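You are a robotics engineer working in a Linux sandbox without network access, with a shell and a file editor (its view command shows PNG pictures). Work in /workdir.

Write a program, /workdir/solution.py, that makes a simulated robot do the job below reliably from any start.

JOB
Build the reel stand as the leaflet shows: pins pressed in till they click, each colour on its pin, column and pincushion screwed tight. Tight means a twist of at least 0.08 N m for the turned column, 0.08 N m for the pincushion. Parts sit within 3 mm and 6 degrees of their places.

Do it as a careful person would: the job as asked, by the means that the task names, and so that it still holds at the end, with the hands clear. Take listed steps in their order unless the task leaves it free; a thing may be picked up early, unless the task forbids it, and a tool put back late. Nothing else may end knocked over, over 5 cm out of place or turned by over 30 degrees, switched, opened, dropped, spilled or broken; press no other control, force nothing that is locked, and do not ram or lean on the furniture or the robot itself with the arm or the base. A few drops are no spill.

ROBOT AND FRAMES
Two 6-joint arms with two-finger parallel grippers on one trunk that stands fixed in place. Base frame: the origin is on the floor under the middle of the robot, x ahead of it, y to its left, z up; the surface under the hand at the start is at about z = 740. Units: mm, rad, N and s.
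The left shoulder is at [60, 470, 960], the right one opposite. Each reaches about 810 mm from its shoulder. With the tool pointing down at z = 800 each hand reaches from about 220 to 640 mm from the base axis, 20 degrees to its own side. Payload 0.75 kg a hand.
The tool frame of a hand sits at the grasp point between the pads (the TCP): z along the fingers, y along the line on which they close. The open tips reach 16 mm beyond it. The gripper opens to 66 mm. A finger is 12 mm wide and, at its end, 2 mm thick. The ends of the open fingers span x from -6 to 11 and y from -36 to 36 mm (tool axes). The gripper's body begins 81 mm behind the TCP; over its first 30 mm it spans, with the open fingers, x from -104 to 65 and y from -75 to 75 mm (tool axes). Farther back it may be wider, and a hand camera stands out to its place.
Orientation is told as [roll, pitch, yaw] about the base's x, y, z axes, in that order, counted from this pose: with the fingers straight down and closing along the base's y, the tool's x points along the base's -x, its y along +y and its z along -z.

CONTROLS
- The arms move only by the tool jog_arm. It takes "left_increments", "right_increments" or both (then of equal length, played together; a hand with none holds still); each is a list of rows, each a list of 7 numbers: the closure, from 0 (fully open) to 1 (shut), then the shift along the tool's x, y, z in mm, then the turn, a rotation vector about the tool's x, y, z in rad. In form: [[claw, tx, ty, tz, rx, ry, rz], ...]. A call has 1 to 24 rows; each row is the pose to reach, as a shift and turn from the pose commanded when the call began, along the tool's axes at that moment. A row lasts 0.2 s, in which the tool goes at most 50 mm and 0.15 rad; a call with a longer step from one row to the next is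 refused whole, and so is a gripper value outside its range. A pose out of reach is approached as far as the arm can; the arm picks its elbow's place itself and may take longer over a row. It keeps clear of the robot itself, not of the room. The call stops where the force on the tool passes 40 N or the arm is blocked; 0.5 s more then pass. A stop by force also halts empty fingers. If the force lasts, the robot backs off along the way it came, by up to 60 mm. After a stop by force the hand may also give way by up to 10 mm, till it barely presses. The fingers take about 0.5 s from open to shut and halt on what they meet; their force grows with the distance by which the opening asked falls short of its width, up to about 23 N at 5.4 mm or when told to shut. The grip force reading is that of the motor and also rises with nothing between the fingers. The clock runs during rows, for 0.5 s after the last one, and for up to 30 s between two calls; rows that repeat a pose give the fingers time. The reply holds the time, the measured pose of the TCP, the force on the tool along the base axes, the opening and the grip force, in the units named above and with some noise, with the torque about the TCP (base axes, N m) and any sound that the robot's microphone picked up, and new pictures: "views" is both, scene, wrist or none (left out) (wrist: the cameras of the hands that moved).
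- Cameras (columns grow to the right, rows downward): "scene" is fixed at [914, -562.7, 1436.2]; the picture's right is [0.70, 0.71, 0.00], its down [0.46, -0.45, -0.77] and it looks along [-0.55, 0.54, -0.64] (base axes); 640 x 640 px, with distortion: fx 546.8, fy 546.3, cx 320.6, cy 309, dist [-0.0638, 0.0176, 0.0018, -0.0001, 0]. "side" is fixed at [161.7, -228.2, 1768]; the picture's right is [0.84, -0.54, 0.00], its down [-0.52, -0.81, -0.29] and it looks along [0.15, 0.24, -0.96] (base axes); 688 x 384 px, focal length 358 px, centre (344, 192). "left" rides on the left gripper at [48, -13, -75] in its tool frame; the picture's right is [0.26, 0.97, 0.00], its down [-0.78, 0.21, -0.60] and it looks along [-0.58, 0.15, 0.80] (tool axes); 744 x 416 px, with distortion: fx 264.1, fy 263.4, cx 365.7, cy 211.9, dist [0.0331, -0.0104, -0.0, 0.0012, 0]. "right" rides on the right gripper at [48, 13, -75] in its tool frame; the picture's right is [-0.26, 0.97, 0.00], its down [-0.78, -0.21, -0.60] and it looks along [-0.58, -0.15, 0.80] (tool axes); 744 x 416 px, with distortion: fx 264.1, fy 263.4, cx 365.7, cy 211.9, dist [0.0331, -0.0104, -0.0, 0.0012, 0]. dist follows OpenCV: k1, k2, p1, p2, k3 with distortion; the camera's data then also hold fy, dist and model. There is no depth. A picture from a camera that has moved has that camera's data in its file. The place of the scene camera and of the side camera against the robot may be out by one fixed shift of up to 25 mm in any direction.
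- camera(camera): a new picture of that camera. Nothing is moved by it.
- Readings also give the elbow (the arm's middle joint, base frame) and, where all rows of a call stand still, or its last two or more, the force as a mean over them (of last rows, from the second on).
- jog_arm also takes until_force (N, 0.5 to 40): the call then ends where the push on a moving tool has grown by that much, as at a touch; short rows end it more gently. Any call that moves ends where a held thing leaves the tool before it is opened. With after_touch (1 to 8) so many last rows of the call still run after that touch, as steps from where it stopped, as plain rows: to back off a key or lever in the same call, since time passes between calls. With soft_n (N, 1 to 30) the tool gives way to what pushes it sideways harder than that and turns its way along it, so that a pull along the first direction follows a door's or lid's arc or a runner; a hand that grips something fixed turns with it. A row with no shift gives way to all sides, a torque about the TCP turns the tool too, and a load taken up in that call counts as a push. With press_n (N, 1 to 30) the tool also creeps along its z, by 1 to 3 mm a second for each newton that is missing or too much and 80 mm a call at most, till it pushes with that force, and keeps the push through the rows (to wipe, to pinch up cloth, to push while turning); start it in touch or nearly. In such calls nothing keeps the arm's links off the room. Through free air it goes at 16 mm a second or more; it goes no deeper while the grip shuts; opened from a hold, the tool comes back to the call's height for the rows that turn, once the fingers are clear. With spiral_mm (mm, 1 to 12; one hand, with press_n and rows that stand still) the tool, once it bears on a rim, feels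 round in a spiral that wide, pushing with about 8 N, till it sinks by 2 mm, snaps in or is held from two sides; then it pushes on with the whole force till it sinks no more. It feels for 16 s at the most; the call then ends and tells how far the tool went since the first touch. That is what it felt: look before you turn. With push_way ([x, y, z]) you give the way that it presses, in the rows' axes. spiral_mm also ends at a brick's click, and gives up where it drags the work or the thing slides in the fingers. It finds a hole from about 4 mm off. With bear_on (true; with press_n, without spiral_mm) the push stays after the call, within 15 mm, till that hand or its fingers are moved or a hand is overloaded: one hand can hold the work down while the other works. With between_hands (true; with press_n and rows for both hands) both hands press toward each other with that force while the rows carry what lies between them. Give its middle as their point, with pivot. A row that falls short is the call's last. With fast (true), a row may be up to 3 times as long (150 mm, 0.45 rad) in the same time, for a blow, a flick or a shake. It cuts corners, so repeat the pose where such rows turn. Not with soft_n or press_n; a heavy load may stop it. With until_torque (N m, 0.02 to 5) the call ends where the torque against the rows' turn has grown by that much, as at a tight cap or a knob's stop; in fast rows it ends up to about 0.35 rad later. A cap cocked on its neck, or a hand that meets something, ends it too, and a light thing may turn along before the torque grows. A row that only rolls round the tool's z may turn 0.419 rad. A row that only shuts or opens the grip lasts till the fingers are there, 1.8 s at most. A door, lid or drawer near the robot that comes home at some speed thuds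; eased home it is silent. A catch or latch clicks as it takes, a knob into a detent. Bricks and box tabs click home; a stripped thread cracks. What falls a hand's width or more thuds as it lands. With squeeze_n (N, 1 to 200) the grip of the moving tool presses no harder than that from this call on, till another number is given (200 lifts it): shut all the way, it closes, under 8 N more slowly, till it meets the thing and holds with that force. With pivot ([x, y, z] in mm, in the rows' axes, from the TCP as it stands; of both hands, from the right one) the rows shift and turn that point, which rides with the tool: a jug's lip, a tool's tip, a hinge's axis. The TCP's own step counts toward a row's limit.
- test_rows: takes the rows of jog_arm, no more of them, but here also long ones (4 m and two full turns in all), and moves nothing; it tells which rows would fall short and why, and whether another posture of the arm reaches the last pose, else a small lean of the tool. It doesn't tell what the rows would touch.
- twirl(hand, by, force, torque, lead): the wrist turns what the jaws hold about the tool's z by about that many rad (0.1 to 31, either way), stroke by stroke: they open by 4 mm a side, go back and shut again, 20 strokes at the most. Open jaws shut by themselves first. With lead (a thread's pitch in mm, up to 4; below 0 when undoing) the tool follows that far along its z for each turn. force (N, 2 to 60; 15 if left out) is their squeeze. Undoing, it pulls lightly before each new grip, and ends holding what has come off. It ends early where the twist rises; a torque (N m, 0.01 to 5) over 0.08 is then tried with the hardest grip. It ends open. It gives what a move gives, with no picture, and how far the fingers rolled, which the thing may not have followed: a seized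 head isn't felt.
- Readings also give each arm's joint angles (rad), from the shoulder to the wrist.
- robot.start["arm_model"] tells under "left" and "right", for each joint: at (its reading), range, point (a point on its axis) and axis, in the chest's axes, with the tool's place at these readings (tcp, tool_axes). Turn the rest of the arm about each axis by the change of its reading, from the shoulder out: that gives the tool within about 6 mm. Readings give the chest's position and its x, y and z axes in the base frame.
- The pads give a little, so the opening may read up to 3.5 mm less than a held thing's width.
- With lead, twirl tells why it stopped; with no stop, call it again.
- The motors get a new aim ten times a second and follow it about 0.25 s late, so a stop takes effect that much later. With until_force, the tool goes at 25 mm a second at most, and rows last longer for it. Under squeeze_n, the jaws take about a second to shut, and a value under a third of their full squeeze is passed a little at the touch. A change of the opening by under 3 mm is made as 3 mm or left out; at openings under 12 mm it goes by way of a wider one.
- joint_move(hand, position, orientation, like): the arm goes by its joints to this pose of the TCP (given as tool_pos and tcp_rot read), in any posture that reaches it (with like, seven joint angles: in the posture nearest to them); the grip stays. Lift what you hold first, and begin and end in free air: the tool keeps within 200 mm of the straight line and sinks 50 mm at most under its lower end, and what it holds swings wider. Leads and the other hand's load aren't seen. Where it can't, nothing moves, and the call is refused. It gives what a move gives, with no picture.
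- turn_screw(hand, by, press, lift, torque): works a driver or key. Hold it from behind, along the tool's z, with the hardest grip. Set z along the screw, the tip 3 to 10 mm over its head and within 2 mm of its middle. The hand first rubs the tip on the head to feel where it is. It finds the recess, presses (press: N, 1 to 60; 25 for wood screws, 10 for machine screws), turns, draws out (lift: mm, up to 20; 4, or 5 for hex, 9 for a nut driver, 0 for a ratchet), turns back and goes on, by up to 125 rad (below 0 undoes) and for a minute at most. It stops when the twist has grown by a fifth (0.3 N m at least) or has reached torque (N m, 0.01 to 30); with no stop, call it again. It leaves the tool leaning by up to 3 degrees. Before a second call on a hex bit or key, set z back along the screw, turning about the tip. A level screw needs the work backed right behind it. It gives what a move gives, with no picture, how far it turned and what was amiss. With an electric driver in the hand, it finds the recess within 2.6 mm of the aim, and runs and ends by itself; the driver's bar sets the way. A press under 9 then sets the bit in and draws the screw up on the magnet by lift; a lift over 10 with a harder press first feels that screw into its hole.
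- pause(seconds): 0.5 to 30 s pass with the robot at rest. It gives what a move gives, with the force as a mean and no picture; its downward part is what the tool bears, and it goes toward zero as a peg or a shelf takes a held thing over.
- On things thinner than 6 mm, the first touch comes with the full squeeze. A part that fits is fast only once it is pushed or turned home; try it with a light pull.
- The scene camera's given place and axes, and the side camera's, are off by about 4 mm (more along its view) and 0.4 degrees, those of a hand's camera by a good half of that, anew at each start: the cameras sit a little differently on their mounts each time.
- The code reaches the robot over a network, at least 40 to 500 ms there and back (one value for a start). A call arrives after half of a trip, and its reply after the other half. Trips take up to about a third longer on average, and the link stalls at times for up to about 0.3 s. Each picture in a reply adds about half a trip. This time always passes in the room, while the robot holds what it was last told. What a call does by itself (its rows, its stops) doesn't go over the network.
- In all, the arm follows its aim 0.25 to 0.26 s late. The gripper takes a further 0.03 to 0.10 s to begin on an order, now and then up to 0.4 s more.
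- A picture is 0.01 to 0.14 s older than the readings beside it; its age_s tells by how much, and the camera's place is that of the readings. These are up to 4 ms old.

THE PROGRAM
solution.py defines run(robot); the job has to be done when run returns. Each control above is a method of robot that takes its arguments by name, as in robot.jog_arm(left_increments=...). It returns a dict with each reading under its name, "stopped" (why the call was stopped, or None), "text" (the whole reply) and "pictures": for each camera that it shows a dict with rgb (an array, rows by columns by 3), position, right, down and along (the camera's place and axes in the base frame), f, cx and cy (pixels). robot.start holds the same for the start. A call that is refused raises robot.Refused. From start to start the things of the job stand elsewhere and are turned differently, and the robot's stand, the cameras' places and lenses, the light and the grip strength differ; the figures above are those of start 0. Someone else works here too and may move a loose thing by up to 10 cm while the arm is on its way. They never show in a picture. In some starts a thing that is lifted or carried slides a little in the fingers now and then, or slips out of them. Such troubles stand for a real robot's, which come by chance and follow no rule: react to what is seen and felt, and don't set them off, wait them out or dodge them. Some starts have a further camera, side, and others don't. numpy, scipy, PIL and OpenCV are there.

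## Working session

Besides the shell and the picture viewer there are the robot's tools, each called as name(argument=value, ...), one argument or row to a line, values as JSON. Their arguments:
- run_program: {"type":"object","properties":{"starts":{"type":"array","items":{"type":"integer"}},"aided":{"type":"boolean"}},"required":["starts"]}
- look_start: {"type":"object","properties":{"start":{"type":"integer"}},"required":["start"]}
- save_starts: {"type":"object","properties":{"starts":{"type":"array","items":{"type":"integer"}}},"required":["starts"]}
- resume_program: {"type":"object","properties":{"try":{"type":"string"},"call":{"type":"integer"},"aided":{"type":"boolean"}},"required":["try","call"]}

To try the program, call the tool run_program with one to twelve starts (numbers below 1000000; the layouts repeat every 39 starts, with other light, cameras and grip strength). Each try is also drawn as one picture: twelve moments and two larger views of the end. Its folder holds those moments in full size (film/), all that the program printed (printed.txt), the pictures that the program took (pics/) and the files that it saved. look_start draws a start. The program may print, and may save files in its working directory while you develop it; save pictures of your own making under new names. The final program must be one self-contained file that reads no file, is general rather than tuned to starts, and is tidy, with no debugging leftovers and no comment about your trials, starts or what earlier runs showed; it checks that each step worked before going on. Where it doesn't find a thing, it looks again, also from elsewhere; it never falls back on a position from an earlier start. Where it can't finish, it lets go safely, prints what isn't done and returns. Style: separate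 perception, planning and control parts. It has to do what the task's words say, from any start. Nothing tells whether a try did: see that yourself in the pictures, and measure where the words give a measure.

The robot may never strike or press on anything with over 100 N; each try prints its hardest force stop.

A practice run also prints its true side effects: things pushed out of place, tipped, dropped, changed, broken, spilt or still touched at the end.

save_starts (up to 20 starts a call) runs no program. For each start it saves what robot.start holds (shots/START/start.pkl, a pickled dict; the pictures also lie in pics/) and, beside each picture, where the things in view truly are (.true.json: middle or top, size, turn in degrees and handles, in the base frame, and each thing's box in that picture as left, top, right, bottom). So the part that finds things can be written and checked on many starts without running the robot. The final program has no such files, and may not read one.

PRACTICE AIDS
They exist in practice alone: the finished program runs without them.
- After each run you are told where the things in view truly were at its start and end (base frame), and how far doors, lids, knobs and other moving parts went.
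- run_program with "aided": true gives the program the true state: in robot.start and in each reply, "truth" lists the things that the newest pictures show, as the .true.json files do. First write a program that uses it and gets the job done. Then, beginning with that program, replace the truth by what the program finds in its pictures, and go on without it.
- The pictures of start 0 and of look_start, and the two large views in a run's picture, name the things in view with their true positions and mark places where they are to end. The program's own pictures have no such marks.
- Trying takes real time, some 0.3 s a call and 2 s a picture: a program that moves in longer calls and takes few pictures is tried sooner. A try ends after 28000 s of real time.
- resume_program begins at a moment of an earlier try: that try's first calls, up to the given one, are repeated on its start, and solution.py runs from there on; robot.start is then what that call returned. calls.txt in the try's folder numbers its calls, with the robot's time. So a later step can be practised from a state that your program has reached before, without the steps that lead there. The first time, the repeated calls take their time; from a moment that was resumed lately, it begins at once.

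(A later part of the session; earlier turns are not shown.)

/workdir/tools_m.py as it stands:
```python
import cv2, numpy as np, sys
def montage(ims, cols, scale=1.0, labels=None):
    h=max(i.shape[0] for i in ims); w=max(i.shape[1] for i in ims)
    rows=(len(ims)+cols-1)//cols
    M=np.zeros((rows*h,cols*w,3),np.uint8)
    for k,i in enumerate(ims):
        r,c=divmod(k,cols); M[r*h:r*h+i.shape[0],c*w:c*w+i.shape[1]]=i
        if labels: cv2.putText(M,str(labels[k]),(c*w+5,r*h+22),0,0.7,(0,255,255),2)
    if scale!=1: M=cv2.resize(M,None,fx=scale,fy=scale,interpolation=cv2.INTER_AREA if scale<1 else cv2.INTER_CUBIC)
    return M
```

```bash
cd /workdir; sed -n 262,285p src/c_perception.py; cat src/d_planning.py
```

```text
def find_mat(picture):
    """The board frame in the robot's base frame, roughly, from the outline of the blue mat."""
    def mat(x, y):
        outside = np.maximum(np.maximum(MAT_X[0] - x, x - MAT_X[1]), np.abs(y) - MAT_Y[1])
        return np.where((outside < 0) & (np.maximum(np.abs(x), np.abs(y)) > 70), 1., -1. * (outside < 35))

    points = plane(np.arange(0, 1000, 5), np.arange(-900, 900, 5), TABLE_TOP + MAT_THICKNESS)
    blue, usable = blueness(picture, points)
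    votes = np.clip((blue - np.percentile(blue[usable], (10, 95)).mean()) / .15, -1, 1) * usable
    return best_placing(votes, points, mat, (280, 460))


def find_easel(pictures):
    """The easel's pose, from where the leaflet's white margin meets the table."""
    def foot(x, y):
        return np.sign(x) * (np.abs(x) < 14) * np.where(np.abs(y) < EASEL_HALF_WIDTH, 1., -1. * (x > 0))

    points, votes = plane(np.arange(MAT_X[1] + 6, 400, 3), np.arange(-500, 500, 3), -MAT_THICKNESS), 0
    for picture in pictures:
        blue, usable = blueness(picture, points)
        votes = votes + np.clip((blue + .1) / .12, -1, 1) * usable
    return shift(z=MAT_THICKNESS) @ best_placing(votes, points, foot, (75, EASEL_HALF_WIDTH + 30))
# ===================================================================================== PLANNING

PITCHES, AZIMUTHS = np.radians(np.arange(-90, 91, 5)), np.arange(24) * np.pi / 12
FINGER_GAP = 7.         # between each open finger and the part
BACK_OFF = 45.          # the hand comes in along its fingers from this far
HEADROOM = 16.          # a carried part stops this far over what it goes on or in
HOP_COST = 2.           # against the cost of awkward postures and tight places

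# A place for a part: its pose there, how far it must rise to be free, and whether it is screwed on.
Place = namedtuple('Place', 'T entry screwed', defaults=(0., False))
# One arm takes a part that it sees at seen_at with its tool at pick, and sets it down with its tool at put.
Hop = namedtuple('Hop', 'cost arm seen_at pick put place')


def strain(q):
    """How awkward the postures are; infinite for those that the arm cannot or should not take."""
    waist, shoulder, elbow, forearm, pitch, roll = np.moveaxis(q, -1, 0)
    outward = norm(UPPER_ARM) * np.sin(shoulder + ELBOW_STRAIGHT) + FOREARM * np.sin(shoulder + elbow)
    slack = np.stack([(elbow - .5) / .45, (2.45 - elbow) / .3, (1.18 - shoulder) / .1, (pitch - .4) / .3,
                      (2.1 - pitch) / .2, (1.7 - abs(forearm)) / .6, (2.85 - abs(roll)) / .5,
                      (outward * np.cos(waist) - 70) / 40], -1)
    cost = (np.maximum(1 - slack, 0) ** 2).sum(-1) + .03 * roll ** 2 + .15 * forearm ** 2
    return np.where((slack > 0).all(-1), cost, np.inf)


def tool_poses(point):
    """Tool poses, by pitch and azimuth, that have this point of the tool at the origin. A pitch above
    zero leans the fingers along the azimuth and takes the camera down."""
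    return np.array([[spin(azimuth) @ pose(rot((0, -pitch, 0)) @ DOWN) @ shift(*-point) for azimuth in AZIMUTHS]
                     for pitch in PITCHES])


PINCHES = tool_poses(PAD)


def grips(part):
    """Tool poses that hold the part, in the part's frame."""
    return shift(z=part.grip_height) @ PINCHES


def opening_for(part):
    return min(part.grip_width + 2 * FINGER_GAP, FULL_OPENING)


def aligned(T, axis):
    """T swung about its origin till its z lies along the axis."""
    return pose(swing(T[:3, 2], axis) @ T[:3, :3], T[:3, 3])


def nearest_equal(part, T, reference):
    """Of the poses that look the same as T for this part, the one nearest to the reference."""
    if part.two_way and T[:3, 2] @ reference[:3, 2] < 0:
        T = part.flipped(T)
    return T if part.keyed else pose(aligned(reference, T[:3, 2])[:3, :3], T[:3, 3])


def off_the_floor(tools, opening):
    """The tool poses, raised where the fingertips would touch the mat or the table."""
    tips = np.vstack([np.add(FINGER_TIP[:4], (0, opening / 2, 0)) * (1, side, 1) for side in (1, -1)])
    tips = tips @ np.swapaxes(tools[..., :3, :3], -1, -2) + tools[..., None, :3, 3]
    tools = tools.copy()
    tools[..., 2, 3] += np.maximum((floor_at(tips) + 1.5 - tips[..., 2]).max(-1), 0)
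    return tools


def envelope(part, T):
    """A prism round the part at the pose T."""
    a = np.arange(8) * np.pi / 4
    return Hull(carry(T, [(1.06 * part.radius * np.cos(b), 1.06 * part.radius * np.sin(b), z)
                          for b in a for z in (0, part.height)]))


def clearance(tools, opening, points, load=None):
    """For each tool pose, how far the hand and its load stay from the points and the floor."""
    room = np.empty(len(tools))
    outline = [np.add(hull.corners, (0, opening / 2, 0)) * (1, side, 1) for hull in FINGER for side in (1, -1)]
    outline = np.vstack(outline + ([load.corners] if load else []))
    for i, T in enumerate(tools):
        local = carry(inv(T), points)
        near = local[norm(local) < 190]
        folded = np.c_[near[:, 0], np.abs(near[:, 1]) - opening / 2, near[:, 2]]
        slim, bulky = carry(T, outline), carry(T, PALM_OUTLINE)
        room[i] = np.concatenate(
            [hull.distance(folded) for hull in FINGER] + [hull.distance(local[local[:, 2] < -30]) - 4 for hull in PALM] +
            [slim[:, 2] - floor_at(slim) + 4, bulky[:, 2] - floor_at(bulky, 20) - 4] +
            ([load.distance(near)] if load else [])).min()
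    return room


def surface(bodies):
    """Points on all of the bodies that stand out above the mat."""
    return np.vstack([carry(body.T, body.skin) for body in bodies])


class Station:
    """What it costs each arm to hold a part at a place, by pitch and azimuth of the grip."""

    def __init__(self, part, place, arms, points):
        self.part, self.place, self.points, self.checked = part, place, points, False
        self.tools = off_the_floor(place.T @ grips(part), opening_for(part))
        stages = (self.tools, self.tools @ shift(z=-BACK_OFF), shift(z=place.entry + HEADROOM) @ self.tools)
        camera_side, across, along = np.moveaxis(self.tools[..., 2, :3], -1, 0)
        self.joints = np.array([[arm.calibration.joints(T) for T in stages] for arm in arms])
        self.cost = (strain(self.joints).max(1) + 1.2 * np.arccos(np.clip(-along, -1, 1)) ** 2 + 20 * across ** 2 +
                     3 * np.maximum(camera_side + .1, 0) ** 2)
        self.cost[:, (np.abs(across) > .4) | (along > -.35)] = np.inf

    def check(self):
        """Adds the cost of coming close to things, which takes longer to find."""
        opening, usable, self.checked = opening_for(self.part), np.isfinite(self.cost).any(0), True
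        points = np.vstack([self.points[norm(self.points - self.place.T[:3, 3]) < 270],
                            carry(self.place.T, self.part.skin)])
        room = np.where(usable, np.inf, -1.)
        for back in (0, 30):
            usable = room > 2
            room[usable] = np.minimum(room[usable], clearance(self.tools[usable] @ shift(z=-back), opening, points))
        self.cost = self.cost + np.where(room > 2, np.maximum(1 - (room - 2) / 4.5, 0) ** 2, np.inf)
        if self.place.screwed:
            self.cost = self.cost + 6 / (1 + np.minimum(self.strokes(), 9))

    def strokes(self):
        """How many steps of azimuth each grip can go on clockwise."""
        q = self.joints[:, 0]
        link = np.isfinite(self.cost + np.roll(self.cost, 1, 2)) & (np.abs(q - np.roll(q, 1, 2)).max(-1) < .7)
        return np.cumprod([np.roll(link, k, 2) for k in range(18)], axis=0).sum(0)

    @property
    def holds(self):
        """The least cost for each way of holding the part that makes a difference to it."""
        return self.cost if self.part.keyed else self.cost.min(2, keepdims=True)


def levelled(part, T):
    """T turned about the part's axis so that its y is level, if that makes no difference to the part."""
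    across = np.cross(UP, T[:3, 2])
    if part.keyed or norm(across) < .05:
        return T
    return pose(np.c_[np.cross(unit(across), T[:3, 2]), unit(across), T[:3, 2]], T[:3, 3])


def plan_hop(part, entry, goal, relays, arms, points):
    """The first hop of the cheapest route for the part to its goal: directly or by way of relays."""
    ends_up = [part.T, part.flipped(part.T)] if part.two_way else [part.T]
    starts = [Place(levelled(part, T), entry) for T in ends_up]
    stations = [Station(part, place, arms, points) for place in [goal] + starts + relays]
    while True:
        holds = np.array([station.holds.ravel() for station in stations])
        hops = np.array([(holds + row).min(1) for row in holds]) + HOP_COST
        to_goal, onward = shortest_path(hops, indices=0, return_predecessors=True)
        route = [1 + to_goal[1:1 + len(starts)].argmin()]
        if not np.isfinite(to_goal[route[0]]):
            raise Trouble(f'no grip brings the {part.name} to its place')
        while route[-1]:
            route.append(onward[route[-1]])
        unchecked = [stations[i] for i in route if not stations[i].checked]
        if not unchecked:
            break
        unchecked[0].check()
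    start, end = stations[route[0]], stations[route[1]]
    a, p, z = np.unravel_index((start.holds + end.holds).argmin(), start.holds.shape)
    pick, put = (station.tools[p, z if part.keyed else station.cost[a, p].argmin()] for station in (start, end))
    return Hop(to_goal[route[0]], arms[a], start.place.T, pick, put, end.place)


def free_spots(part, points):
    """Places on the mat where the part can be set down with room round it."""
    spots = [np.array([x, y, 0.]) for x in (-175, -140, -100, -20) for y in range(-300, 301, 50)]
    spots = [spot for spot in spots if norm((points - spot)[:, :2]).min() > part.radius + 28
             and spot[0] - part.radius > MAT_X[0] + 5]
    poses = [shift(*spot) @ spin(k * np.pi / 2) for spot in spots for k in range(4 if part.keyed else 1)]
    if abs(part.T[2, 2]) < .5:
        lying = pose(rot((0, np.pi / 2, 0)), (-part.height / 2, 0, part.radius))
        poses += [shift(*spot) @ spin(k * np.pi / 4) @ lying for spot in spots[::3] for k in range(8)]
    return [Place(T) for T in poses]


def plan_view(arm, target, distance, points, avoid=()):
    """The cheapest posture in which the hand's camera sees the target from that far, away from the
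    camera places to avoid; as (cost, joints)."""
    mount = arm.calibration.mount
    tools = (shift(*target) @ tool_poses(carry(mount, unit(np.array([0, .12, 1.])) * distance))).reshape(-1, 4, 4)
    cameras, q = tools @ mount, arm.calibration.joints(tools)
    cost = strain(q) + 3 * (np.arccos(-cameras[:, 2, 2]) - .55) ** 2 + np.where(cameras[:, 2, 2] > -.35, np.inf, 0)
    for eye in avoid:
        cost = cost + 2 * np.exp(-(norm(cameras[:, :3, 3] - eye) / (.5 * distance)) ** 2)
    for i in np.argsort(cost)[:40]:
        if np.isfinite(cost[i]) and clearance(tools[i:i + 1], FULL_OPENING, points)[0] > 25:
            return cost[i], q[i]
    return np.inf, None


def plan_path(arm, end, opening, points, load=None):
    """Postures from the arm's own to end that keep clear of things, with the shoulder raised on the
    way no more than it takes."""
    start, raised, best = arm.q, np.array([0, -1., 0, 0, 0, 0]), (-np.inf, None)
    for a, b in sorted(itertools.product((0, .05, .12, .22, .36, .55), repeat=2), key=lambda ab: sum(ab) + max(ab)):
        corners = [start, start + a * raised, end + b * raised, end]
        path = np.vstack([np.linspace(p, q, int(norm((q - p) * (1, 1, .7, .4, .4, .2)) / .035) + 2)
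                          for p, q in zip(corners, corners[1:])])
        tools = np.array([arm.calibration.tool(q) for q in path])
        room, at = clearance(tools, opening, points, load), tools[:, :3, 3]
        needed = np.minimum(room[0] - 2 + .2 * norm(at - at[0]), room[-1] - 2 + .2 * norm(at - at[-1]))
        spare = (room - np.minimum(needed, 16)).min()
        if spare > best[0]:
            best = spare, corners[1:]
        if spare > 0:
            break
    if best[0] < -8:
        raise Trouble('no free path')
    return best[1]
```

```bash
cd /workdir; cat src/e_control.py src/f_job.py
```

```text
# ====================================================================================== CONTROL

STIFFNESS = 1000 * np.array([60, 250, 200, 45, 75, 7])      # of the joints, N mm to the radian
ROWS_A_CALL, SHIFT_A_ROW, TURN_A_ROW = 24, 28., .11
STILL = np.zeros(6)


def eased(count):
    """Shares of a way, row by row, that begin and end gently."""
    steps = np.minimum(np.minimum(np.arange(count) / 2 + .4, (np.arange(count)[::-1] + .6) ** 1.5 / 5), 1)
    return np.cumsum(steps) / steps.sum()


def rows_between(a, b):
    """How many rows it takes from one pose to the other at full pace."""
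    twist = twist_between(a, b)
    return max(norm(twist[:3]) / SHIFT_A_ROW, norm(twist[3:]) / TURN_A_ROW)


class Arm:
    """Moves one arm so that its soft joints come to rest where they are wanted.

    q is the posture as read, wanted the one last asked for, and aim what the motors are told for it.
    """

    def __init__(self, robot, name, board):
        self.robot, self.name, self.side, start = robot, name, 1 if name == 'right' else -1, robot.start
        chest = pose(np.transpose(start['chest axes']), start['chest position'])
        self.shoulder = chest @ shift(*start['arm_model'][name]['point'][1])
        self.calibration = Calibration(inv(board) @ self.shoulder, self.side)
        self.claw, self.load, self.in_hand = 0., None, None
        self.trim, self.arrivals = np.zeros(6), 0
        self._read(start)
        self.aim = self.wanted = self.q

    def _read(self, reply):
        R = Rotation.from_euler('xyz', reply[self.name + '_tcp_rot']).as_matrix() @ DOWN
        self.reply, self.opening = reply, reply[self.name + '_opening']
        rough = np.delete(reply[self.name + '_joint angles'], 2) * (self.side, 1, 1, self.side, 1, self.side)
        fine = inverse(inv(self.shoulder) @ pose(R, reply[self.name + '_tool_pos']))
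        self.q = fine if np.abs(fine - rough).max() < .02 else rough

    @property
    def tool(self):
        return self.calibration.tool(self.q)

    @property
    def wanted_tool(self):
        return self.calibration.tool(self.wanted)

    def aim_for(self, q, way=STILL):
        """The aim that brings each joint to rest at q after moving up (1), down (-1) or not at all (0)."""
        reach = norm(forward(q)[0][:2, 3]) / 1000
        sag, friction = [0, .042 * reach, .006, 0, .002, 0], [.004, .024 * reach, .004, .001, .002, .003]
        return q - sag + way * friction + self.trim

    def set_posture(self, q):
        """Goes to q by the robot's own planning, which also tells what pose is commanded."""
        self.wanted, self.aim = q, self.aim_for(q)
        T = self.shoulder @ forward(self.aim)[0]
        self._read(self.robot.joint_move(hand=self.name, position=T[:3, 3].tolist(),
                                         orientation=Rotation.from_matrix(T[:3, :3] @ DOWN).as_euler('xyz').tolist()))

    def send(self, aims, claws=None, look=False, **options):
        """Plays the joint aims, a row each, or more where one is too far from the last."""
        rows, before = [], self.aim
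        for aim, claw in zip(aims, [self.claw] * len(aims) if claws is None else claws):
            count = int(rows_between(forward(before)[0], forward(aim)[0]) / 1.3) + 1
            rows += [(claw, between) for between in np.linspace(before, aim, count + 1)[1:]]
            before = aim
        while rows:
            now, rows = rows[:ROWS_A_CALL], rows[ROWS_A_CALL:]
            steps = [(claw, inv(forward(self.aim)[0]) @ forward(aim)[0]) for claw, aim in now]
            steps = [np.r_[claw, T[:3, 3], rotvec(T[:3, :3])].tolist() for claw, T in steps]
            self._read(self.robot.jog_arm(**{self.name + '_increments': steps},
                                          views='wrist' if look and not rows else 'none', **options))
            self.claw, self.aim = now[-1]
            if self.reply['stopped']:
                self.aim = self.wanted = self.q
                raise Trouble(f'the {self.name} arm was stopped: {self.reply["stopped"]}')

    def follow(self, path, look=False):
        """Moves through the postures of path, taking up each joint's play before it turns back."""
        path = np.vstack([self.wanted, path])
        ways = np.sign(np.diff(path, axis=0)) * (np.abs(np.diff(path, axis=0)) > 1e-5)
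        ways[:, np.ptp(path, axis=0) < 1e-3] = 0
        self.wanted = path[-1]
        self.send([self.aim_for(q, way) for q, way in zip(path, [ways[0], *ways])], look=look)

    def travel(self, corners, look=False):
        """Moves briskly through the given postures."""
        self.trim, self.arrivals, self.wanted = np.zeros(6), 0, self.q
        corners = [self.q, *corners]
        dense = np.vstack([np.linspace(p, q, 12) for p, q in zip(corners, corners[1:])])
        poses = [forward(q)[0] for q in dense]
        rows = np.r_[0, np.cumsum([rows_between(a, b) + 1e-9 for a, b in zip(poses, poses[1:])])]
        at = eased(int(rows[-1]) + 4) * rows[-1]
        self.follow(np.transpose([np.interp(at, rows, joint) for joint in dense.T]), look)

    def line(self, tool, pace):
        """Postures on the straight line to this tool pose, about pace mm apart."""
        start = self.wanted_tool
        twist = twist_between(start, tool)
        count = int(max(norm(twist[:3]) / pace, norm(twist[3:]) / .06)) + 3
        path = self.calibration.joints(np.array([nudge(start, share * twist) for share in eased(count)]))
        if not np.isfinite(path).all() or np.abs(np.diff(np.vstack([self.wanted, path]), axis=0)).max() > .6:
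            raise Trouble(f'the {self.name} arm cannot reach there')
        return path

    def glide(self, tool, look=False, pace=10.):
        self.follow(self.line(tool, pace), look)

    def approach(self, tool, back, look=False):
        """Comes slowly to a tool pose in free air, from that pose shifted by back. Every joint arrives
        from the same side each time, so what it misses by is made up for from then on."""
        end, lead_in = self.calibration.joints(tool), self.line(shift(*back) @ tool, 14)
        way = lead_in[-1] - end
        way = np.where(np.abs(way) < .006, .006, way)
        self.follow(np.vstack([lead_in[:-2], end + np.outer((1, .6, .3, .12, 0), way)]), look)
        self.arrivals += 1
        self.trim = self.trim - np.clip(self.q - end, -.015, .015) * max(1 / (self.arrivals + .15), .35)

    def hold(self, opening=None, look=False, **options):
        """Stays where it is while the fingers go to this opening."""
        claw = self.claw if opening is None else 1 - opening / FULL_OPENING
        self.send([self.aim] * 2, [claw, claw], look, **options)

    def push(self, force, look=False):
        """Stays in the wanted posture while the pads push with this force."""
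        torques = self.calibration.jacobian(self.wanted, carry(self.wanted_tool, PAD))[:3].T @ force
        aim = self.aim_for(self.wanted) + torques / STIFFNESS
        self.send([(self.aim + aim) / 2, aim, aim, aim], look=look)
# ====================================================================================== THE JOB

PIN_SEAT = 16.


class Builder:
    """Does the leaflet's steps and checks each of them."""

    def __init__(self, robot):
        self.robot, self.scene = robot, Scene()
        self.overview = Picture(robot.start['pictures']['scene'])
        board, _ = find_board(self.overview, self.scene.known())
        self.arms = [Arm(robot, name, board) for name in ('left', 'right')]
        self.busy, self.entries = None, {}

    # ----- moving about

    def obstacles(self, *but):
        return surface(self.scene.known(*but))

    @staticmethod
    def parked(arm):
        return inverse(pose(DOWN, (260, 40 * arm.side, 40)))

    def travel(self, arm, q, opening=None, look=True):
        """Takes the arm to a posture, once the other one is out of the way."""
        if self.busy not in (None, arm):
            self.travel(self.busy, self.parked(self.busy), look=False)
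        self.busy = arm
        if not np.isfinite(q).all():
            raise Trouble(f'the {arm.name} arm cannot reach there')
        load = arm.load and envelope(arm.load, arm.in_hand)
        corners = plan_path(arm, q, max(arm.opening, opening or 0), self.obstacles(arm.load), load)
        if opening:
            arm.claw = 1 - opening / FULL_OPENING
        arm.travel(corners, look)

    def view(self, arm, target, distance=250., avoid=()):
        cost, q = plan_view(arm, np.array(target, float), distance, self.obstacles(), avoid)
        if q is None:
            return None
        self.travel(arm, q, FULL_OPENING)
        return self.scene.see(arm)[0]

    # ----- finding the parts

    def survey(self):
        scene, pictures = self.scene, []
        for arm in self.arms:
            arm.calibration.mount, _ = measure_mount(Picture(self.robot.start['pictures'][arm.name]),
                                                     arm.calibration.mount, arm.opening)
            arm.set_posture(self.parked(arm))
        for arm in self.arms:
            for x, y, distance in ((-40, 60, 290), (-130, 130, 250), (-130, 310, 250), (20, 260, 270)):
                pictures.append(self.view(arm, (x, -arm.side * y, 0), distance))
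        self.pictures = [picture for picture in pictures if picture] + [self.overview]
        scene.easel.T = find_easel(self.pictures)
        for pin, holder in zip(scene.pins, HOLDERS):
            pin.T, pin.cov, self.entries[pin] = shift(*holder), spread((.3, .3, .1), (.02, .02, .01)), HOLDER_TOP
        self.find_parts()

    def find_parts(self):
        for part in self.scene.parts:
            if part.T is None:
                share, part.T, part.cov = search(part, self.pictures, self.scene.known(part))

    # ----- picking and placing

    def pick(self, part, hop):
        arm, scene, opening = hop.arm, self.scene, opening_for(part)
        grip = inv(hop.seen_at) @ hop.pick
        self.travel(arm, arm.calibration.joints(hop.pick @ shift(z=-BACK_OFF)), opening)
        if part in self.entries:
            scene.see(arm, {part: part.cov})
        else:
            picture, _ = scene.see(arm)
            share, part.T, part.cov = settle(part, picture, scene.known(part), part.middle * (1, 1, 0))
        for _ in range(3):
            tool = off_the_floor(nearest_equal(part, part.T, hop.seen_at) @ grip, opening)
            if (np.abs(carry(inv(arm.tool) @ tool, PAD) - PAD) < (1.5, 1., 1.5)).all():
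                break
            arm.approach(tool, -14 * tool[:3, 2], look=True)
            scene.see(arm, {part: part.cov + spread(.3, .005)})
        arm.hold(0.)
        if not part.grip_width - 7 < arm.opening < part.grip_width + 3:
            raise Trouble(f'the fingers missed the {part.name}')
        held = inv(arm.tool) @ nearest_equal(part, part.T, hop.seen_at)
        middle = carry(held, UP * part.grip_height) * (1, 0, 1)
        arm.load = part
        arm.in_hand = pose(aligned(held, unit(held[:3, 2] * (1, 0, 1)))[:3, :3], middle) @ shift(z=-part.grip_height)
        arm.wanted = arm.q
        arm.glide(shift(z=self.entries.pop(part, 0) + HEADROOM) @ arm.tool, pace=6)

    def tool_for(self, arm, T):
        """The tool pose, nearest to the present one, that has the load at T."""
        return nearest_equal(arm.load, T, arm.tool @ arm.in_hand) @ inv(arm.in_hand)

    def see_load(self, arm, free=None):
        pivot = carry(arm.tool, PAD) - (arm.tool @ arm.in_hand)[:3, 3]
        slip = spread((.7, .3, .7), (.02, .06, .02), arm.tool[:3, :3], pivot)
        return self.scene.see(arm, {arm.load: slip, **(free or {})})

    def miss(self, arm, T):
        """How far the load's underside is from that of the pose T."""
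        return (arm.tool @ arm.in_hand)[:3, 3] - T[:3, 3]

    def line_up(self, arm, hop, seat, free=None):
        """Brings the load to just over its place; seat() gives that place as it is now believed."""
        part, entry = arm.load, hop.place.entry
        over = nearest_equal(part, seat(), hop.put @ arm.in_hand)
        self.travel(arm, arm.calibration.joints(shift(z=entry + HEADROOM) @ over @ inv(arm.in_hand)))
        self.see_load(arm, free)
        for k, height in enumerate((5, 2.5, 2.5, 2.5, 2.5)):
            arm.approach(self.tool_for(arm, shift(z=entry + height) @ seat()), 13 * UP, look=k < 2)
            if k < 2:
                self.see_load(arm, free)
            if k and norm(self.miss(arm, seat())[:2]) < .6:
                break

    def lower(self, arm, by, pace=2.5):
        """Goes straight down; gives how far the hand then is above where it should be."""
        arm.glide(shift(z=-by) @ arm.wanted_tool, pace=pace)
        return (arm.tool - arm.wanted_tool)[2, 3]

    def let_go(self, arm):
        part = arm.load
        part.T, arm.load = arm.tool @ arm.in_hand, None
        arm.wanted = arm.q
        arm.push(np.zeros(3))
        arm.hold(opening_for(part))
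        arm.glide(arm.tool @ shift(z=-BACK_OFF), look=True)
```

```bash
cd /workdir; cat dev/hook.py dev/x1.py dev/replay.py dev/common.py
```

```text
# ---- development hook
import pickle, os, sys, time, traceback
np.set_printoptions(precision=2, suppress=True, linewidth=200)
_LOG = open('dev.log', 'w')
def say(*a):
    print(*a, file=_LOG, flush=True)
class Proxy:
    def __init__(s, robot, n=0):
        s.r, s.start, s.Refused, s.n, s.truth = robot, robot.start, robot.Refused, n, {}
        s.out = open('calls.pkl', 'wb'); s.note(robot.start)
    def note(s, r):
        s.last = r
        if r.get('truth'):
            t = r['truth']; s.things = t['things'] if isinstance(t, dict) else t
    def __getattr__(s, name):
        def call(**k):
            r = getattr(s.r, name)(**k); s.n += 1; s.note(r)
            pickle.dump((s.n, name, k, {a: b for a, b in r.items() if a != 'pictures'}), s.out); s.out.flush()
            odd = [l for l in r['text'].split('\n') if not l.startswith(('time', 'left_', 'right_', 'chest', 'left j', 'right j'))]
            if r.get('stopped') or odd: say(f'#{s.n} {name}', r.get('stopped'), odd)
            return r
        return call
    def __reduce__(s): return (type(None), ())
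PROXY = None
def overlay(picture, bodies):
    im = cv2.resize(np.clip(picture.rgb * 1.25, 0, 255).astype(np.uint8)[..., ::-1], None, fx=2, fy=2, interpolation=cv2.INTER_CUBIC)
    for u, v in Edges(picture, bodies).uv: cv2.circle(im, (int((2 * u + .5) * 16), int((2 * v + .5) * 16)), 14, (0, 255, 0), -1, cv2.LINE_AA, 4)
    return im
def snap(scene): return {b.name: (b.T, b.cov) for b in [scene.base, scene.easel] + scene.parts}
_see = Scene.see
def see(self, arm, free=None, **k):
    os.makedirs('see', exist_ok=True); t0 = time.process_time()
    pickle.dump(dict(poses=snap(self), cal=arm.calibration.__dict__, q=arm.q, opening=arm.opening, name=arm.name, load=arm.load and arm.load.name,
                     in_hand=arm.in_hand, free={p.name: c for p, c in (free or {}).items()},
                     shot={a: b for a, b in arm.reply['pictures'][arm.name].items() if a != 'rgb'}), open(f'see/{PROXY.n:04d}.pkl', 'wb'))
    tool, held, before = arm.tool, arm.in_hand, {p: p.T for p in free or {}}
    picture, r = _see(self, arm, free, **k)
    o = f'#{PROXY.n} see {arm.name[0]} q{r.quality:.2f} n{sum(r.counts.values()):.0f} tool{twist_between(tool, arm.tool)[:3].round(1)} base{self.base.T[:2, 3]} {self.base.T[1, 0]:.3f}'
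    for p in free or {}:
        d = twist_between(held, arm.in_hand) if p is arm.load else twist_between(before[p], p.T)
        o += f' | {p.name} q{r.qualities[p]:.2f} n{r.counts[p]:.0f} d{d[:3].round(1)} {np.degrees(d[3:]).round(1)}'
    say(o, f'{time.process_time() - t0:.1f}s')
    cv2.imwrite(f'see/{PROXY.n:04d}.jpg', overlay(picture, self.known()), [cv2.IMWRITE_JPEG_QUALITY, 80])
    return picture, r
Scene.see = see
_follow = Arm.follow
_MOVES = open('moves.pkl', 'wb')
def follow(self, path, look=False, **k):
    q0, trim = self.q, self.trim.copy()
    _follow(self, path, look, **k)
    pickle.dump(dict(n=PROXY.n, name=self.name, q0=q0, path=np.array(path), aim=self.aim, q=self.q, trim=trim, kind=sys._getframe(1).f_code.co_name, load=self.load and self.load.name), _MOVES); _MOVES.flush()
    say(f'#{PROXY.n} t{self.reply["time"]:.0f} {sys._getframe(1).f_code.co_name} {self.name[0]} rows{len(path)} err{(self.tool - self.calibration.tool(path[-1]))[:3, 3].round(1)} mrad{((self.q - path[-1]) * 1e3).round(1)} open{self.opening}')
Arm.follow = follow
def checkpoint(b, tag):
    os.makedirs('state', exist_ok=True)
    d = dict(poses=snap(b.scene), entries={p.name: e for p, e in b.entries.items()}, busy=b.busy and b.busy.name, n=PROXY.n,
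             arms=[{**{k: v for k, v in a.__dict__.items() if k not in ('robot', 'calibration', 'load', 'reply')}, 'cal': a.calibration.__dict__, 'load': a.load and a.load.name} for a in b.arms])
    pickle.dump(d, open(f'state/{tag}.pkl', 'wb')); say(f'CHECKPOINT {tag} call {PROXY.n}')
def restore(path):
    d = pickle.load(open(path, 'rb')); b = Builder.__new__(Builder); b.robot, b.scene = PROXY, Scene(); PROXY.n = d['n']
    by = {x.name: x for x in [b.scene.base, b.scene.easel] + b.scene.parts}
    for n, (T, cov) in d['poses'].items(): by[n].T, by[n].cov = T, cov
    b.entries, b.arms = {by[n]: e for n, e in d['entries'].items()}, []
    for a in d['arms']:
        arm = Arm.__new__(Arm); arm.calibration = Calibration.__new__(Calibration); arm.calibration.__dict__ = a.pop('cal')
        arm.__dict__.update(a); arm.load, arm.robot, arm.reply = by.get(arm.load), PROXY, PROXY.start; b.arms.append(arm)
    b.busy = {a.name: a for a in b.arms}.get(d['busy'])
    return b
_run = globals().get('run')
def run(robot):
    global PROXY
    PROXY = Proxy(robot)
    try: (globals().get('experiment') or _run)(PROXY)
    except Exception: say(traceback.format_exc()); print(traceback.format_exc()[-600:])
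    say('cpu', time.process_time())

def START(): return int(os.getcwd().split('start')[-1])
def true_things(name): return [t for t in PROXY.things if name in t['name']]
def experiment(robot):
    variant = START() // 39
    b = Builder(robot); sc = b.scene
    sc.parts.remove(sc.thimble); sc.column.T = shift(55, -140); sc.column.cov = spread(1, .01)
    b.survey()
    checkpoint(b, 'survey')
    def tell(tag): say(tag, 'miss', b.miss(arm, seat()), 'tilt', np.degrees((arm.tool @ arm.in_hand)[:2, 2]), 'F', arm.reply.get(arm.name + '_mean force'), 'T', arm.reply[arm.name + '_ft_torque'], 'open', arm.opening, arm.reply[arm.name + '_grasp_force'])
    def truth(name): say('TRUE', [(t['centre'], t.get('tilt'), t.get('yaw')) for t in true_things(name)])
    def builtin(**k):
        arm.send([arm.aim] * 3, look=True, push_way=(arm.tool[:3, :3].T @ -UP).tolist(), **k); say(arm.reply['text'][:300])
    if variant == 3:
        part = sc.column; seat = lambda: sc.base.T @ shift(z=BASE_TOP)
        hop = plan_hop(part, 0, Place(seat(), STUD_TOP - BASE_TOP), [], b.arms, b.obstacles(part))
        arm = hop.arm; say('hop', arm.name, hop.cost, np.degrees(np.arcsin(-hop.put[2, 0])))
        b.pick(part, hop); b.line_up(arm, hop, seat); checkpoint(b, 'over'); tell('lined')
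        for k in range(7):
            lag = b.lower(arm, 3); tell(f'lag {lag:.1f}')
            if lag > 2.5: break
        arm.hold(look=True); b.see_load(arm); tell('seen'); truth('column'); checkpoint(b, 'on')
        for k in range(10):
            arm._read(robot.twirl(hand=arm.name, by=3.14, force=20, lead=1., torque=.12)); say(arm.reply['text']); tell('twirl')
            if 'twist' in arm.reply['text'] and k > 1: break
        return
    for pin, colour in ((sc.pins[0], 'red'), (sc.pins[1], 'green')):
        seat = lambda: sc.base.T @ shift(*socket_at(LARGE_REELS[colour]), PIN_SEAT)
        hop = plan_hop(pin, HOLDER_TOP, Place(seat(), BOSS_TOP - PIN_SEAT), [], b.arms, b.obstacles(pin))
        arm = hop.arm; say('hop', arm.name, hop.cost, np.degrees(np.arcsin(-hop.put[2, 0])))
        b.pick(pin, hop)
        for attempt in range(3):
            b.line_up(arm, hop, seat); tell('lined')
            for k in range(5):
                lag = b.lower(arm, 3.5); tell(f'lag {lag:.1f}')
                if lag > 2: break
            if b.miss(arm, seat())[2] < 6: break
        arm.hold(look=True); b.see_load(arm); tell('seen'); truth('reel pin'); checkpoint(b, 'in_' + colour)
        arm.wanted = arm.q
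        if variant == 0:
            for F in (8, 12, 16, 20, 24): arm.push(-UP * F); tell(f'F{F}')
        if variant == 1:
            builtin(press_n=20, spiral_mm=3); tell('spiral'); arm.aim = arm.aim_for(arm.q) 
            arm.set_posture(arm.q)
        if variant < 2: arm.wanted = arm.q; arm.push(np.zeros(3), look=True); b.see_load(arm); tell('seen'); truth('reel pin')
        b.let_go(arm); pin.T = seat() @ shift(z=1.5); sc.see(arm, {pin: spread(1, .03)}); say('pin', (inv(seat()) @ pin.T)[:3, 2:].T); truth('reel pin')
        checkpoint(b, 'free_' + colour)
        top = lambda h: pose(hop.put[:3, :3], carry(pin.T, (0, 0, 57)) + UP * h) @ shift(-4.5, 0, -16)
        arm.glide(top(15)); arm.hold(0., squeeze_n=200)
        for k in range(2): arm.approach(top(3), 13 * UP, look=True); sc.see(arm, {pin: spread(.5, .01)})
        def tell2(tag): say(tag, 'tip', (arm.tool - top(0))[:3, 3], 'F', arm.reply.get(arm.name + '_mean force'))
        b.lower(arm, 5); tell2('touch'); arm.wanted = arm.q
        for F in (8, 12, 16, 20, 24, 28, 32, 36):
            arm.push(-UP * F); tell2(f'F{F}')
            if 'click' in arm.reply['text'] or (arm.tool - top(0))[2, 3] < -8: break
        arm.push(np.zeros(3)); arm.glide(top(20), look=True); sc.see(arm, {pin: spread(1, .03)}); say('pin', (inv(seat()) @ pin.T)[:3, 2:].T); truth('reel pin')
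exec(open('/workdir/dev/common.py').read())
class Mock(Arm):
    def __init__(s): pass
def load_see(run,n):
    run=f'/workdir/runs/{run}'
    d=pickle.load(open(f'{run}/see/{n:04d}.pkl','rb')); sc=Scene()
    by={x.name:x for x in [sc.base,sc.easel]+sc.parts}
    for k,(T,cov) in d['poses'].items(): by[k].T,by[k].cov=T,cov
    a=Mock(); a.calibration=Calibration.__new__(Calibration); a.calibration.__dict__=d['cal']
    a.q,a.opening,a.name,a.in_hand,a.load=d['q'],d['opening'],d['name'],d['in_hand'],by.get(d['load'])
    calls={c[0]:c[3] for c in stream(run+'/calls.pkl')} if run not in CALLS else CALLS[run]; CALLS[run]=calls
    if n in calls: a.q=readq(calls[n],a.name); a.truth=calls[n].get('truth')
    f=d.get('file') or [f for f in sorted(glob.glob(f'{run}/pics/*_{a.name}.json')) if np.allclose(json.load(open(f))['position'],d['shot']['position'],atol=.06)][0].replace('.json','.png')
    a.reply=dict(pictures={a.name:dict(d['shot'],rgb=cv2.imread(f)[...,::-1].copy())})
    return sc,a,{by[k]:c for k,c in d['free'].items()}
CALLS={}
def sees(run): return sorted(int(f[-8:-4]) for f in glob.glob(f'/workdir/runs/{run}/see/*.pkl'))
def overlay(picture,bodies,z=2,box=None,gain=1.3,dots=True,**k):
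    im=cv2.resize(np.clip(picture.rgb*gain,0,255).astype(np.uint8)[...,::-1],None,fx=z,fy=z,interpolation=cv2.INTER_CUBIC)
    if dots:
        for u,v in Edges(picture,bodies,**k).uv: cv2.circle(im,(int((z*u+(z-1)/2)*16),int((z*v+(z-1)/2)*16)),14,(0,255,0),-1,cv2.LINE_AA,4)
    return im if box is None else im[box[1]*z:box[3]*z,box[0]*z:box[2]*z]
def rendered(picture,bodies,z,box,gain=1.3):
    uv=picture.grid(1/z,box[:2],box[2:]); return np.clip(picture.render(bodies,uv)[2][...,::-1]*gain,0,255).astype(np.uint8)
import os
os.environ['OMP_NUM_THREADS']=os.environ['OPENBLAS_NUM_THREADS']='1'
import sys,pickle,glob,json,time
sys.path.insert(0,'/workdir')
from tools_m import montage
for _f in sorted(glob.glob('/workdir/src/[a-z]_*.py')): exec(compile(open(_f).read(),_f,'exec'))
np.set_printoptions(precision=1,suppress=True,linewidth=170)
def truth(s):
    th={}
    for f in glob.glob(f'/workdir/shots/{s%39}/pics/*.true.json'):
        for t in json.load(open(f))['things']: th[(t['name'],tuple(t['centre']))]=t
    return list(th.values())
def centre(s):
    b=[t for t in truth(s) if 'board' in t['name']][0]['centre'];return np.array([b[0]+45,b[1],746])
RUNS=[('006_start1',1),('006_start4',4),('006_start8',8),('006_start13',13),('007_start3',3),('007_start5',5),('007_start12',12),('007_start22',22),('007_start29',29),('007_start38',38)]
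def stream(path):
    out=[]
    with open(path,'rb') as f:
        while True:
            try: out.append(pickle.load(f))
            except EOFError: return out
def readq(r,h):
    side=1 if h=='right' else -1
    return inverse(pose(Rotation.from_euler('xyz',r[h+'_tcp_rot']).as_matrix()@DOWN,np.array(r[h+'_tool_pos'])-(60,-470*side,960)))
```

View /workdir/start0/pics/000_scene.png

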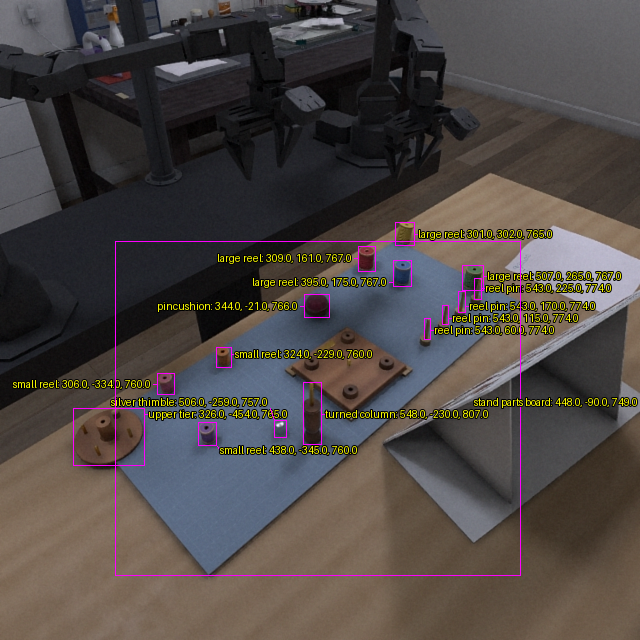

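```bash
cd /workdir; cut -c1-210 runs/013_start12/dev.log | sed -n 18,75p; ls runs/013_start12/see | head -60 | tr '\n' ' '; cat tools_m.py
```

```text
CHECKPOINT survey call 11
hop left 2.0660405406732845 5.002032522624271
#12 t54 travel r rows9 err[-1.7 -0.4 -1.5] mrad[ 1.  -4.6  9.  -2.  -4.5 -4.6] open66.0
#13 t59 travel l rows19 err[-1.   2.  -1.2] mrad[ 2.5 -2.3  8.2 -2.4 -0.3 -1.6] open20.4
#13 see l q0.86 n372 tool[0.1 0.5 0.1] base[-0.29 -0.89] -0.005 | pin 1 q0.91 n54 d[ 0.  0. -0.] [-0.  0.  0.] 0.1s
#14 t62 approach l rows8 err[ 0.5  1.6 -0.4] mrad[ 1.1 -0.3  2.   5.2  0.5 -1.9] open20.4
#14 see l q0.81 n317 tool[-0.1 -0.   0.4] base[ 0.08 -1.34] -0.003 | pin 1 q0.77 n69 d[ 0.1 -0.1 -0.1] [ 0.1  0.  -0. ] 0.1s
#15 t64 approach l rows6 err[ 0.5 -0.3  0.7] mrad[-0.7  1.6 -5.7  2.5  4.8 -2.3] open20.4
#15 see l q0.81 n323 tool[-0.1 -0.  -0.2] base[ 0.19 -1.62] -0.002 | pin 1 q0.78 n69 d[ 0.1 -0.1 -0.1] [0.  0.1 0. ] 0.1s
#17 t68 glide l rows7 err[-1.8  1.1 -2. ] mrad[ 0.1 -2.9 12.8 -2.  -6.7 -0.5] open4.8
#18 t71 travel l rows10 err[-2.1  0.2 -0.9] mrad[-2.1 -3.8 10.4 -1.7 -5.1 -2.1] open4.8
#18 see l q0.76 n427 tool[ 0.  -0.2  0.8] base[ 0.53 -1.24] -0.001 | pin 1 q0.30 n20 d[ 2.4 -0.1  0.3] [ 0.3  3.3 -0. ] 0.1s
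#19 t73 approach l rows6 err[-0.1 -0.1  0.7] mrad[-0.3  1.8 -6.3  0.5  8.1  0.1] open4.8
#19 see l q0.76 n435 tool[-0.  -0.3 -0.3] base[ 0.47 -1.42] -0.001 | pin 1 q0.31 n23 d[0.1 0.  0. ] [ 0.1 -0.1  0. ] 0.1s
#20 t76 approach l rows6 err[ 0.8  0.7 -1.1] mrad[ 0.7  0.3  3.5  3.8 -5.   1.2] open4.8
#20 see l q0.71 n424 tool[-0.2  0.3 -0.2] base[ 0.54 -1.53] 0.001 | pin 1 q0.40 n15 d[-1.9 -0.  -0.1] [ 0.  -2.5 -0. ] 0.1s
#21 t78 approach l rows6 err[-0.2  2.7 -2.5] mrad[ 1.8 -2.  12.3  2.2 -4.8 -0.1] open4.8
#22 t80 approach l rows6 err[-0.5  0.4 -1.1] mrad[-0.  -1.   5.7 -0.9 -4.2 -2.1] open4.8
#23 t82 approach l rows6 err[ 0.8 -1.8 -0.1] mrad[ -1.    5.7 -10.3   1.    0.8  -1.1] open4.8
lined miss [ 0.94 -1.93 11.56] tilt [-0.16  0.16] F None T [0.02, 0.02, -0.03] open 4.8 32.3
#24 t84 glide l rows4 err[ 0.7 -1.4  1.6] mrad[-0.7 -0.3 -4.7  0.8 -0.7 -1.4] open4.8
lag 1.6 miss [ 0.82 -1.57  9.79] tilt [-0.21  0.25] F None T [0.2, 0.07, -0.02] open 4.8 32.1
#25 t86 glide l rows4 err[ 1.  -1.8  5. ] mrad[-0.7 -5.6 -5.9  0.6  2.9 -1.1] open4.8
lag 5.0 miss [ 1.15 -2.07  9.68] tilt [-0.31  0.39] F None T [0.18, 0.08, 0.03] open 4.8 32.0
#26 t88 travel l rows4 err[-0.4 -0.3 -1.5] mrad[-1.4  2.3  0.8  1.3 -2.8  0.8] open4.8
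#26 see l q0.76 n430 tool[-0.1  0.3 -0.1] base[ 0.62 -1.35] -0.000 | pin 1 q0.12 n16 d[ 0.1 -0.2 -0.2] [ 0.3  0.8 -0. ] 0.1s
#27 t90 approach l rows6 err[ 1.   0.  -0.1] mrad[ 0.6  2.2 -4.1  2.7  1.4  2.4] open4.8
#27 see l q0.77 n426 tool[ 0.2 -0.5  0.5] base[ 0.72 -1.43] -0.002 | pin 1 q0.35 n20 d[ 0.9 -0.2  0.2] [ 0.3  1.4 -0.1] 0.1s
#28 t92 approach l rows6 err[ 0.4 -0.2  0.4] mrad[ 0.9  0.7 -2.9 -1.6  1.8  3.1] open4.8
#28 see l q0.72 n426 tool[-0.6  0.9 -1.1] base[ 0.52 -1.6 ] 0.001 | pin 1 q0.39 n18 d[-0.7  0.2 -0.1] [-0.3 -1.   0.1] 0.1s
#29 t95 approach l rows6 err[-0.8  2.1 -2.9] mrad[ 0.4  1.2  7.3  1.8 -1.2 -0. ] open4.8
#30 t97 approach l rows6 err[-1.5  2.1 -2.8] mrad[ 0.   0.8  7.5  0.2  1.4 -1.1] open4.8
#31 t99 approach l rows6 err[-1.3  1.1 -1.5] mrad[-0.2 -1.8  8.5 -1.6 -3.2  0.9] open4.8
lined miss [-1.39  1.12 10.24] tilt [ 0.19 -0.1 ] F None T [0.02, -0.02, -0.02] open 4.8 32.3
#32 t101 glide l rows4 err[-1.2  1.   1.1] mrad[-0.3 -5.2  6.  -1.5  2.9  0.7] open4.8
lag 1.1 miss [-1.36  1.1   9.31] tilt [ 0.19 -0.12] F None T [0.16, 0.1, 0.0] open 4.8 32.2
#33 t102 glide l rows4 err[-1.1  0.9  4.5] mrad[-0.2 -9.7  2.8 -1.4 10.6  0.7] open4.8
lag 4.5 miss [-1.26  1.    9.21] tilt [ 0.19 -0.12] F None T [0.15, 0.06, 0.0] open 4.8 32.3
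#34 t104 travel l rows4 err[-1.   1.5 -3.2] mrad[-0.5  4.2  2.2  1.8  2.9 -1.5] open4.8
#34 see l q0.77 n434 tool[ 0.4 -0.5  0.5] base[ 0.63 -1.54] -0.001 | pin 1 q0.32 n25 d[ 2.1 -0.2  0.2] [ 0.3  3.  -0.1] 0.1s
#35 t107 approach l rows6 err[ 0.6  0.4 -0.3] mrad[ 0.6 -0.4  1.8  2.3 -2.8  3.1] open4.8
#35 see l q0.67 n437 tool[-0.2  0.2 -0. ] base[ 0.51 -1.72] 0.002 | pin 1 q0.22 n23 d[-0.1 -0.   0. ] [ 0.1 -0.3 -0. ] 0.1s
#36 t109 approach l rows6 err[0.9 0.6 0.4] mrad[ 1.2 -0.  -1.6  2.3  2.2 -1.1] open4.8
#36 see l q0.70 n442 tool[ 0.2 -0.1  0.2] base[ 0.47 -1.66] 0.001 | pin 1 q0.26 n23 d[-0.4  0.1 -0. ] [-0.1 -0.6  0. ] 0.1s
#37 t111 approach l rows6 err[ 0.3  0.2 -0.2] mrad[ 1.   1.9 -3.  -1.1  2.9 -0.8] open4.8
lined miss [ 0.26  0.2  11.47] tilt [ 0.12 -0.04] F None T [0.04, 0.02, -0.06] open 4.8 32.6
#38 t113 glide l rows4 err[ 0.3 -0.   1.3] mrad[ 0.8 -0.5 -3.6 -1.3  4.9 -0.6] open4.8
lag 1.3 miss [ 0.25 -0.04  9.47] tilt [0.09 0.02] F None T [0.11, 0.01, -0.02] open 4.8 31.8
#39 t115 glide l rows4 err[ 0.5 -0.2  4.6] mrad[ 0.9 -6.  -4.6 -1.2  9.6 -2.3] open4.8
lag 4.6 miss [ 0.48 -0.26  9.29] tilt [0.04 0.11] F None T [0.2, 0.07, -0.01] open 4.8 32.0
#40 see l q0.71 n431 tool[-0.2  0.  -0.1] base[ 0.52 -1.65] -0.000 | pin 1 q0.35 n20 d[-1.1 -0.  -0.3] [ 0. -1. -0.] 0.1s
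seen miss [ 1.1  -1.82  9.87] tilt [-0.54  1.06] F [-0.9, 1.36, 8.85] T [0.21, 0.06, -0.03] open 4.8 31.5
TRUE [([493.0, 275.0, 774.0], 0, -90.0), ([493.0, 220.0, 774.0], 0, -90.0), ([493.0, 165.0, 774.0], 0, -90.0), ([400.0, 2.0, 800.0], 2, -106.0)]
CHECKPOINT in_red call 40
F8 miss [ 1.24 -2.09 10.46] tilt [-0.59  1.17] F [1.81, -2.28, 8.11] T [0.05, 0.05, -0.02] open 4.8 32.5
F12 miss [ 0.9  -1.62  9.87] tilt [-0.54  1.06] F [0.2, 0.63, 9.08] T [-0.07, -0.09, -0.03] open 4.8 31.2
F16 miss [ 0.94 -1.62  9.74] tilt [-0.49  1.23] F [3.06, -3.36, 14.55] T [0.06, -0.03, 0.01] open 4.8 32.3
F20 miss [ 0.27 -0.74  9.17] tilt [-0.52  1.08] F [2.48, -1.7, 17.22] T [-0.09, -0.09, -0.04] open 4.8 31.6
0003.jpg 0003.pkl 0004.jpg 0004.pkl 0005.jpg 0005.pkl 0006.jpg 0006.pkl 0008.jpg 0008.pkl 0009.jpg 0009.pkl 0010.jpg 0010.pkl 0011.jpg 0011.pkl 0013.jpg 0013.pkl 0014.jpg 0014.pkl 0015.jpg 0015.pkl 0018.jpg 0018.pkl 0019.jpg 0019.pkl 0020.jpg 0020.pkl 0026.jpg 0026.pkl 0027.jpg 0027.pkl 0028.jpg 0028.pkl 0034.jpg 0034.pkl 0035.jpg 0035.pkl 0036.jpg 0036.pkl 0040.jpg 0040.pkl 0046.jpg 0046.pkl 0049.jpg 0049.pkl 0052.jpg 0052.pkl 0053.jpg 0053.pkl 0057.jpg 0057.pkl 0058.jpg 0058.pkl 0059.jpg 0059.pkl 0060.jpg 0060.pkl 0063.jpg 0063.pkl import cv2, numpy as np, sys
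def montage(ims, cols, scale=1.0, labels=None):
    h=max(i.shape[0] for i in ims); w=max(i.shape[1] for i in ims)
    rows=(len(ims)+cols-1)//cols
    M=np.zeros((rows*h,cols*w,3),np.uint8)
    for k,i in enumerate(ims):
        r,c=divmod(k,cols); M[r*h:r*h+i.shape[0],c*w:c*w+i.shape[1]]=i
        if labels: cv2.putText(M,str(labels[k]),(c*w+5,r*h+22),0,0.7,(0,255,255),2)
    if scale!=1: M=cv2.resize(M,None,fx=scale,fy=scale,interpolation=cv2.INTER_AREA if scale<1 else cv2.INTER_CUBIC)
    return M
```

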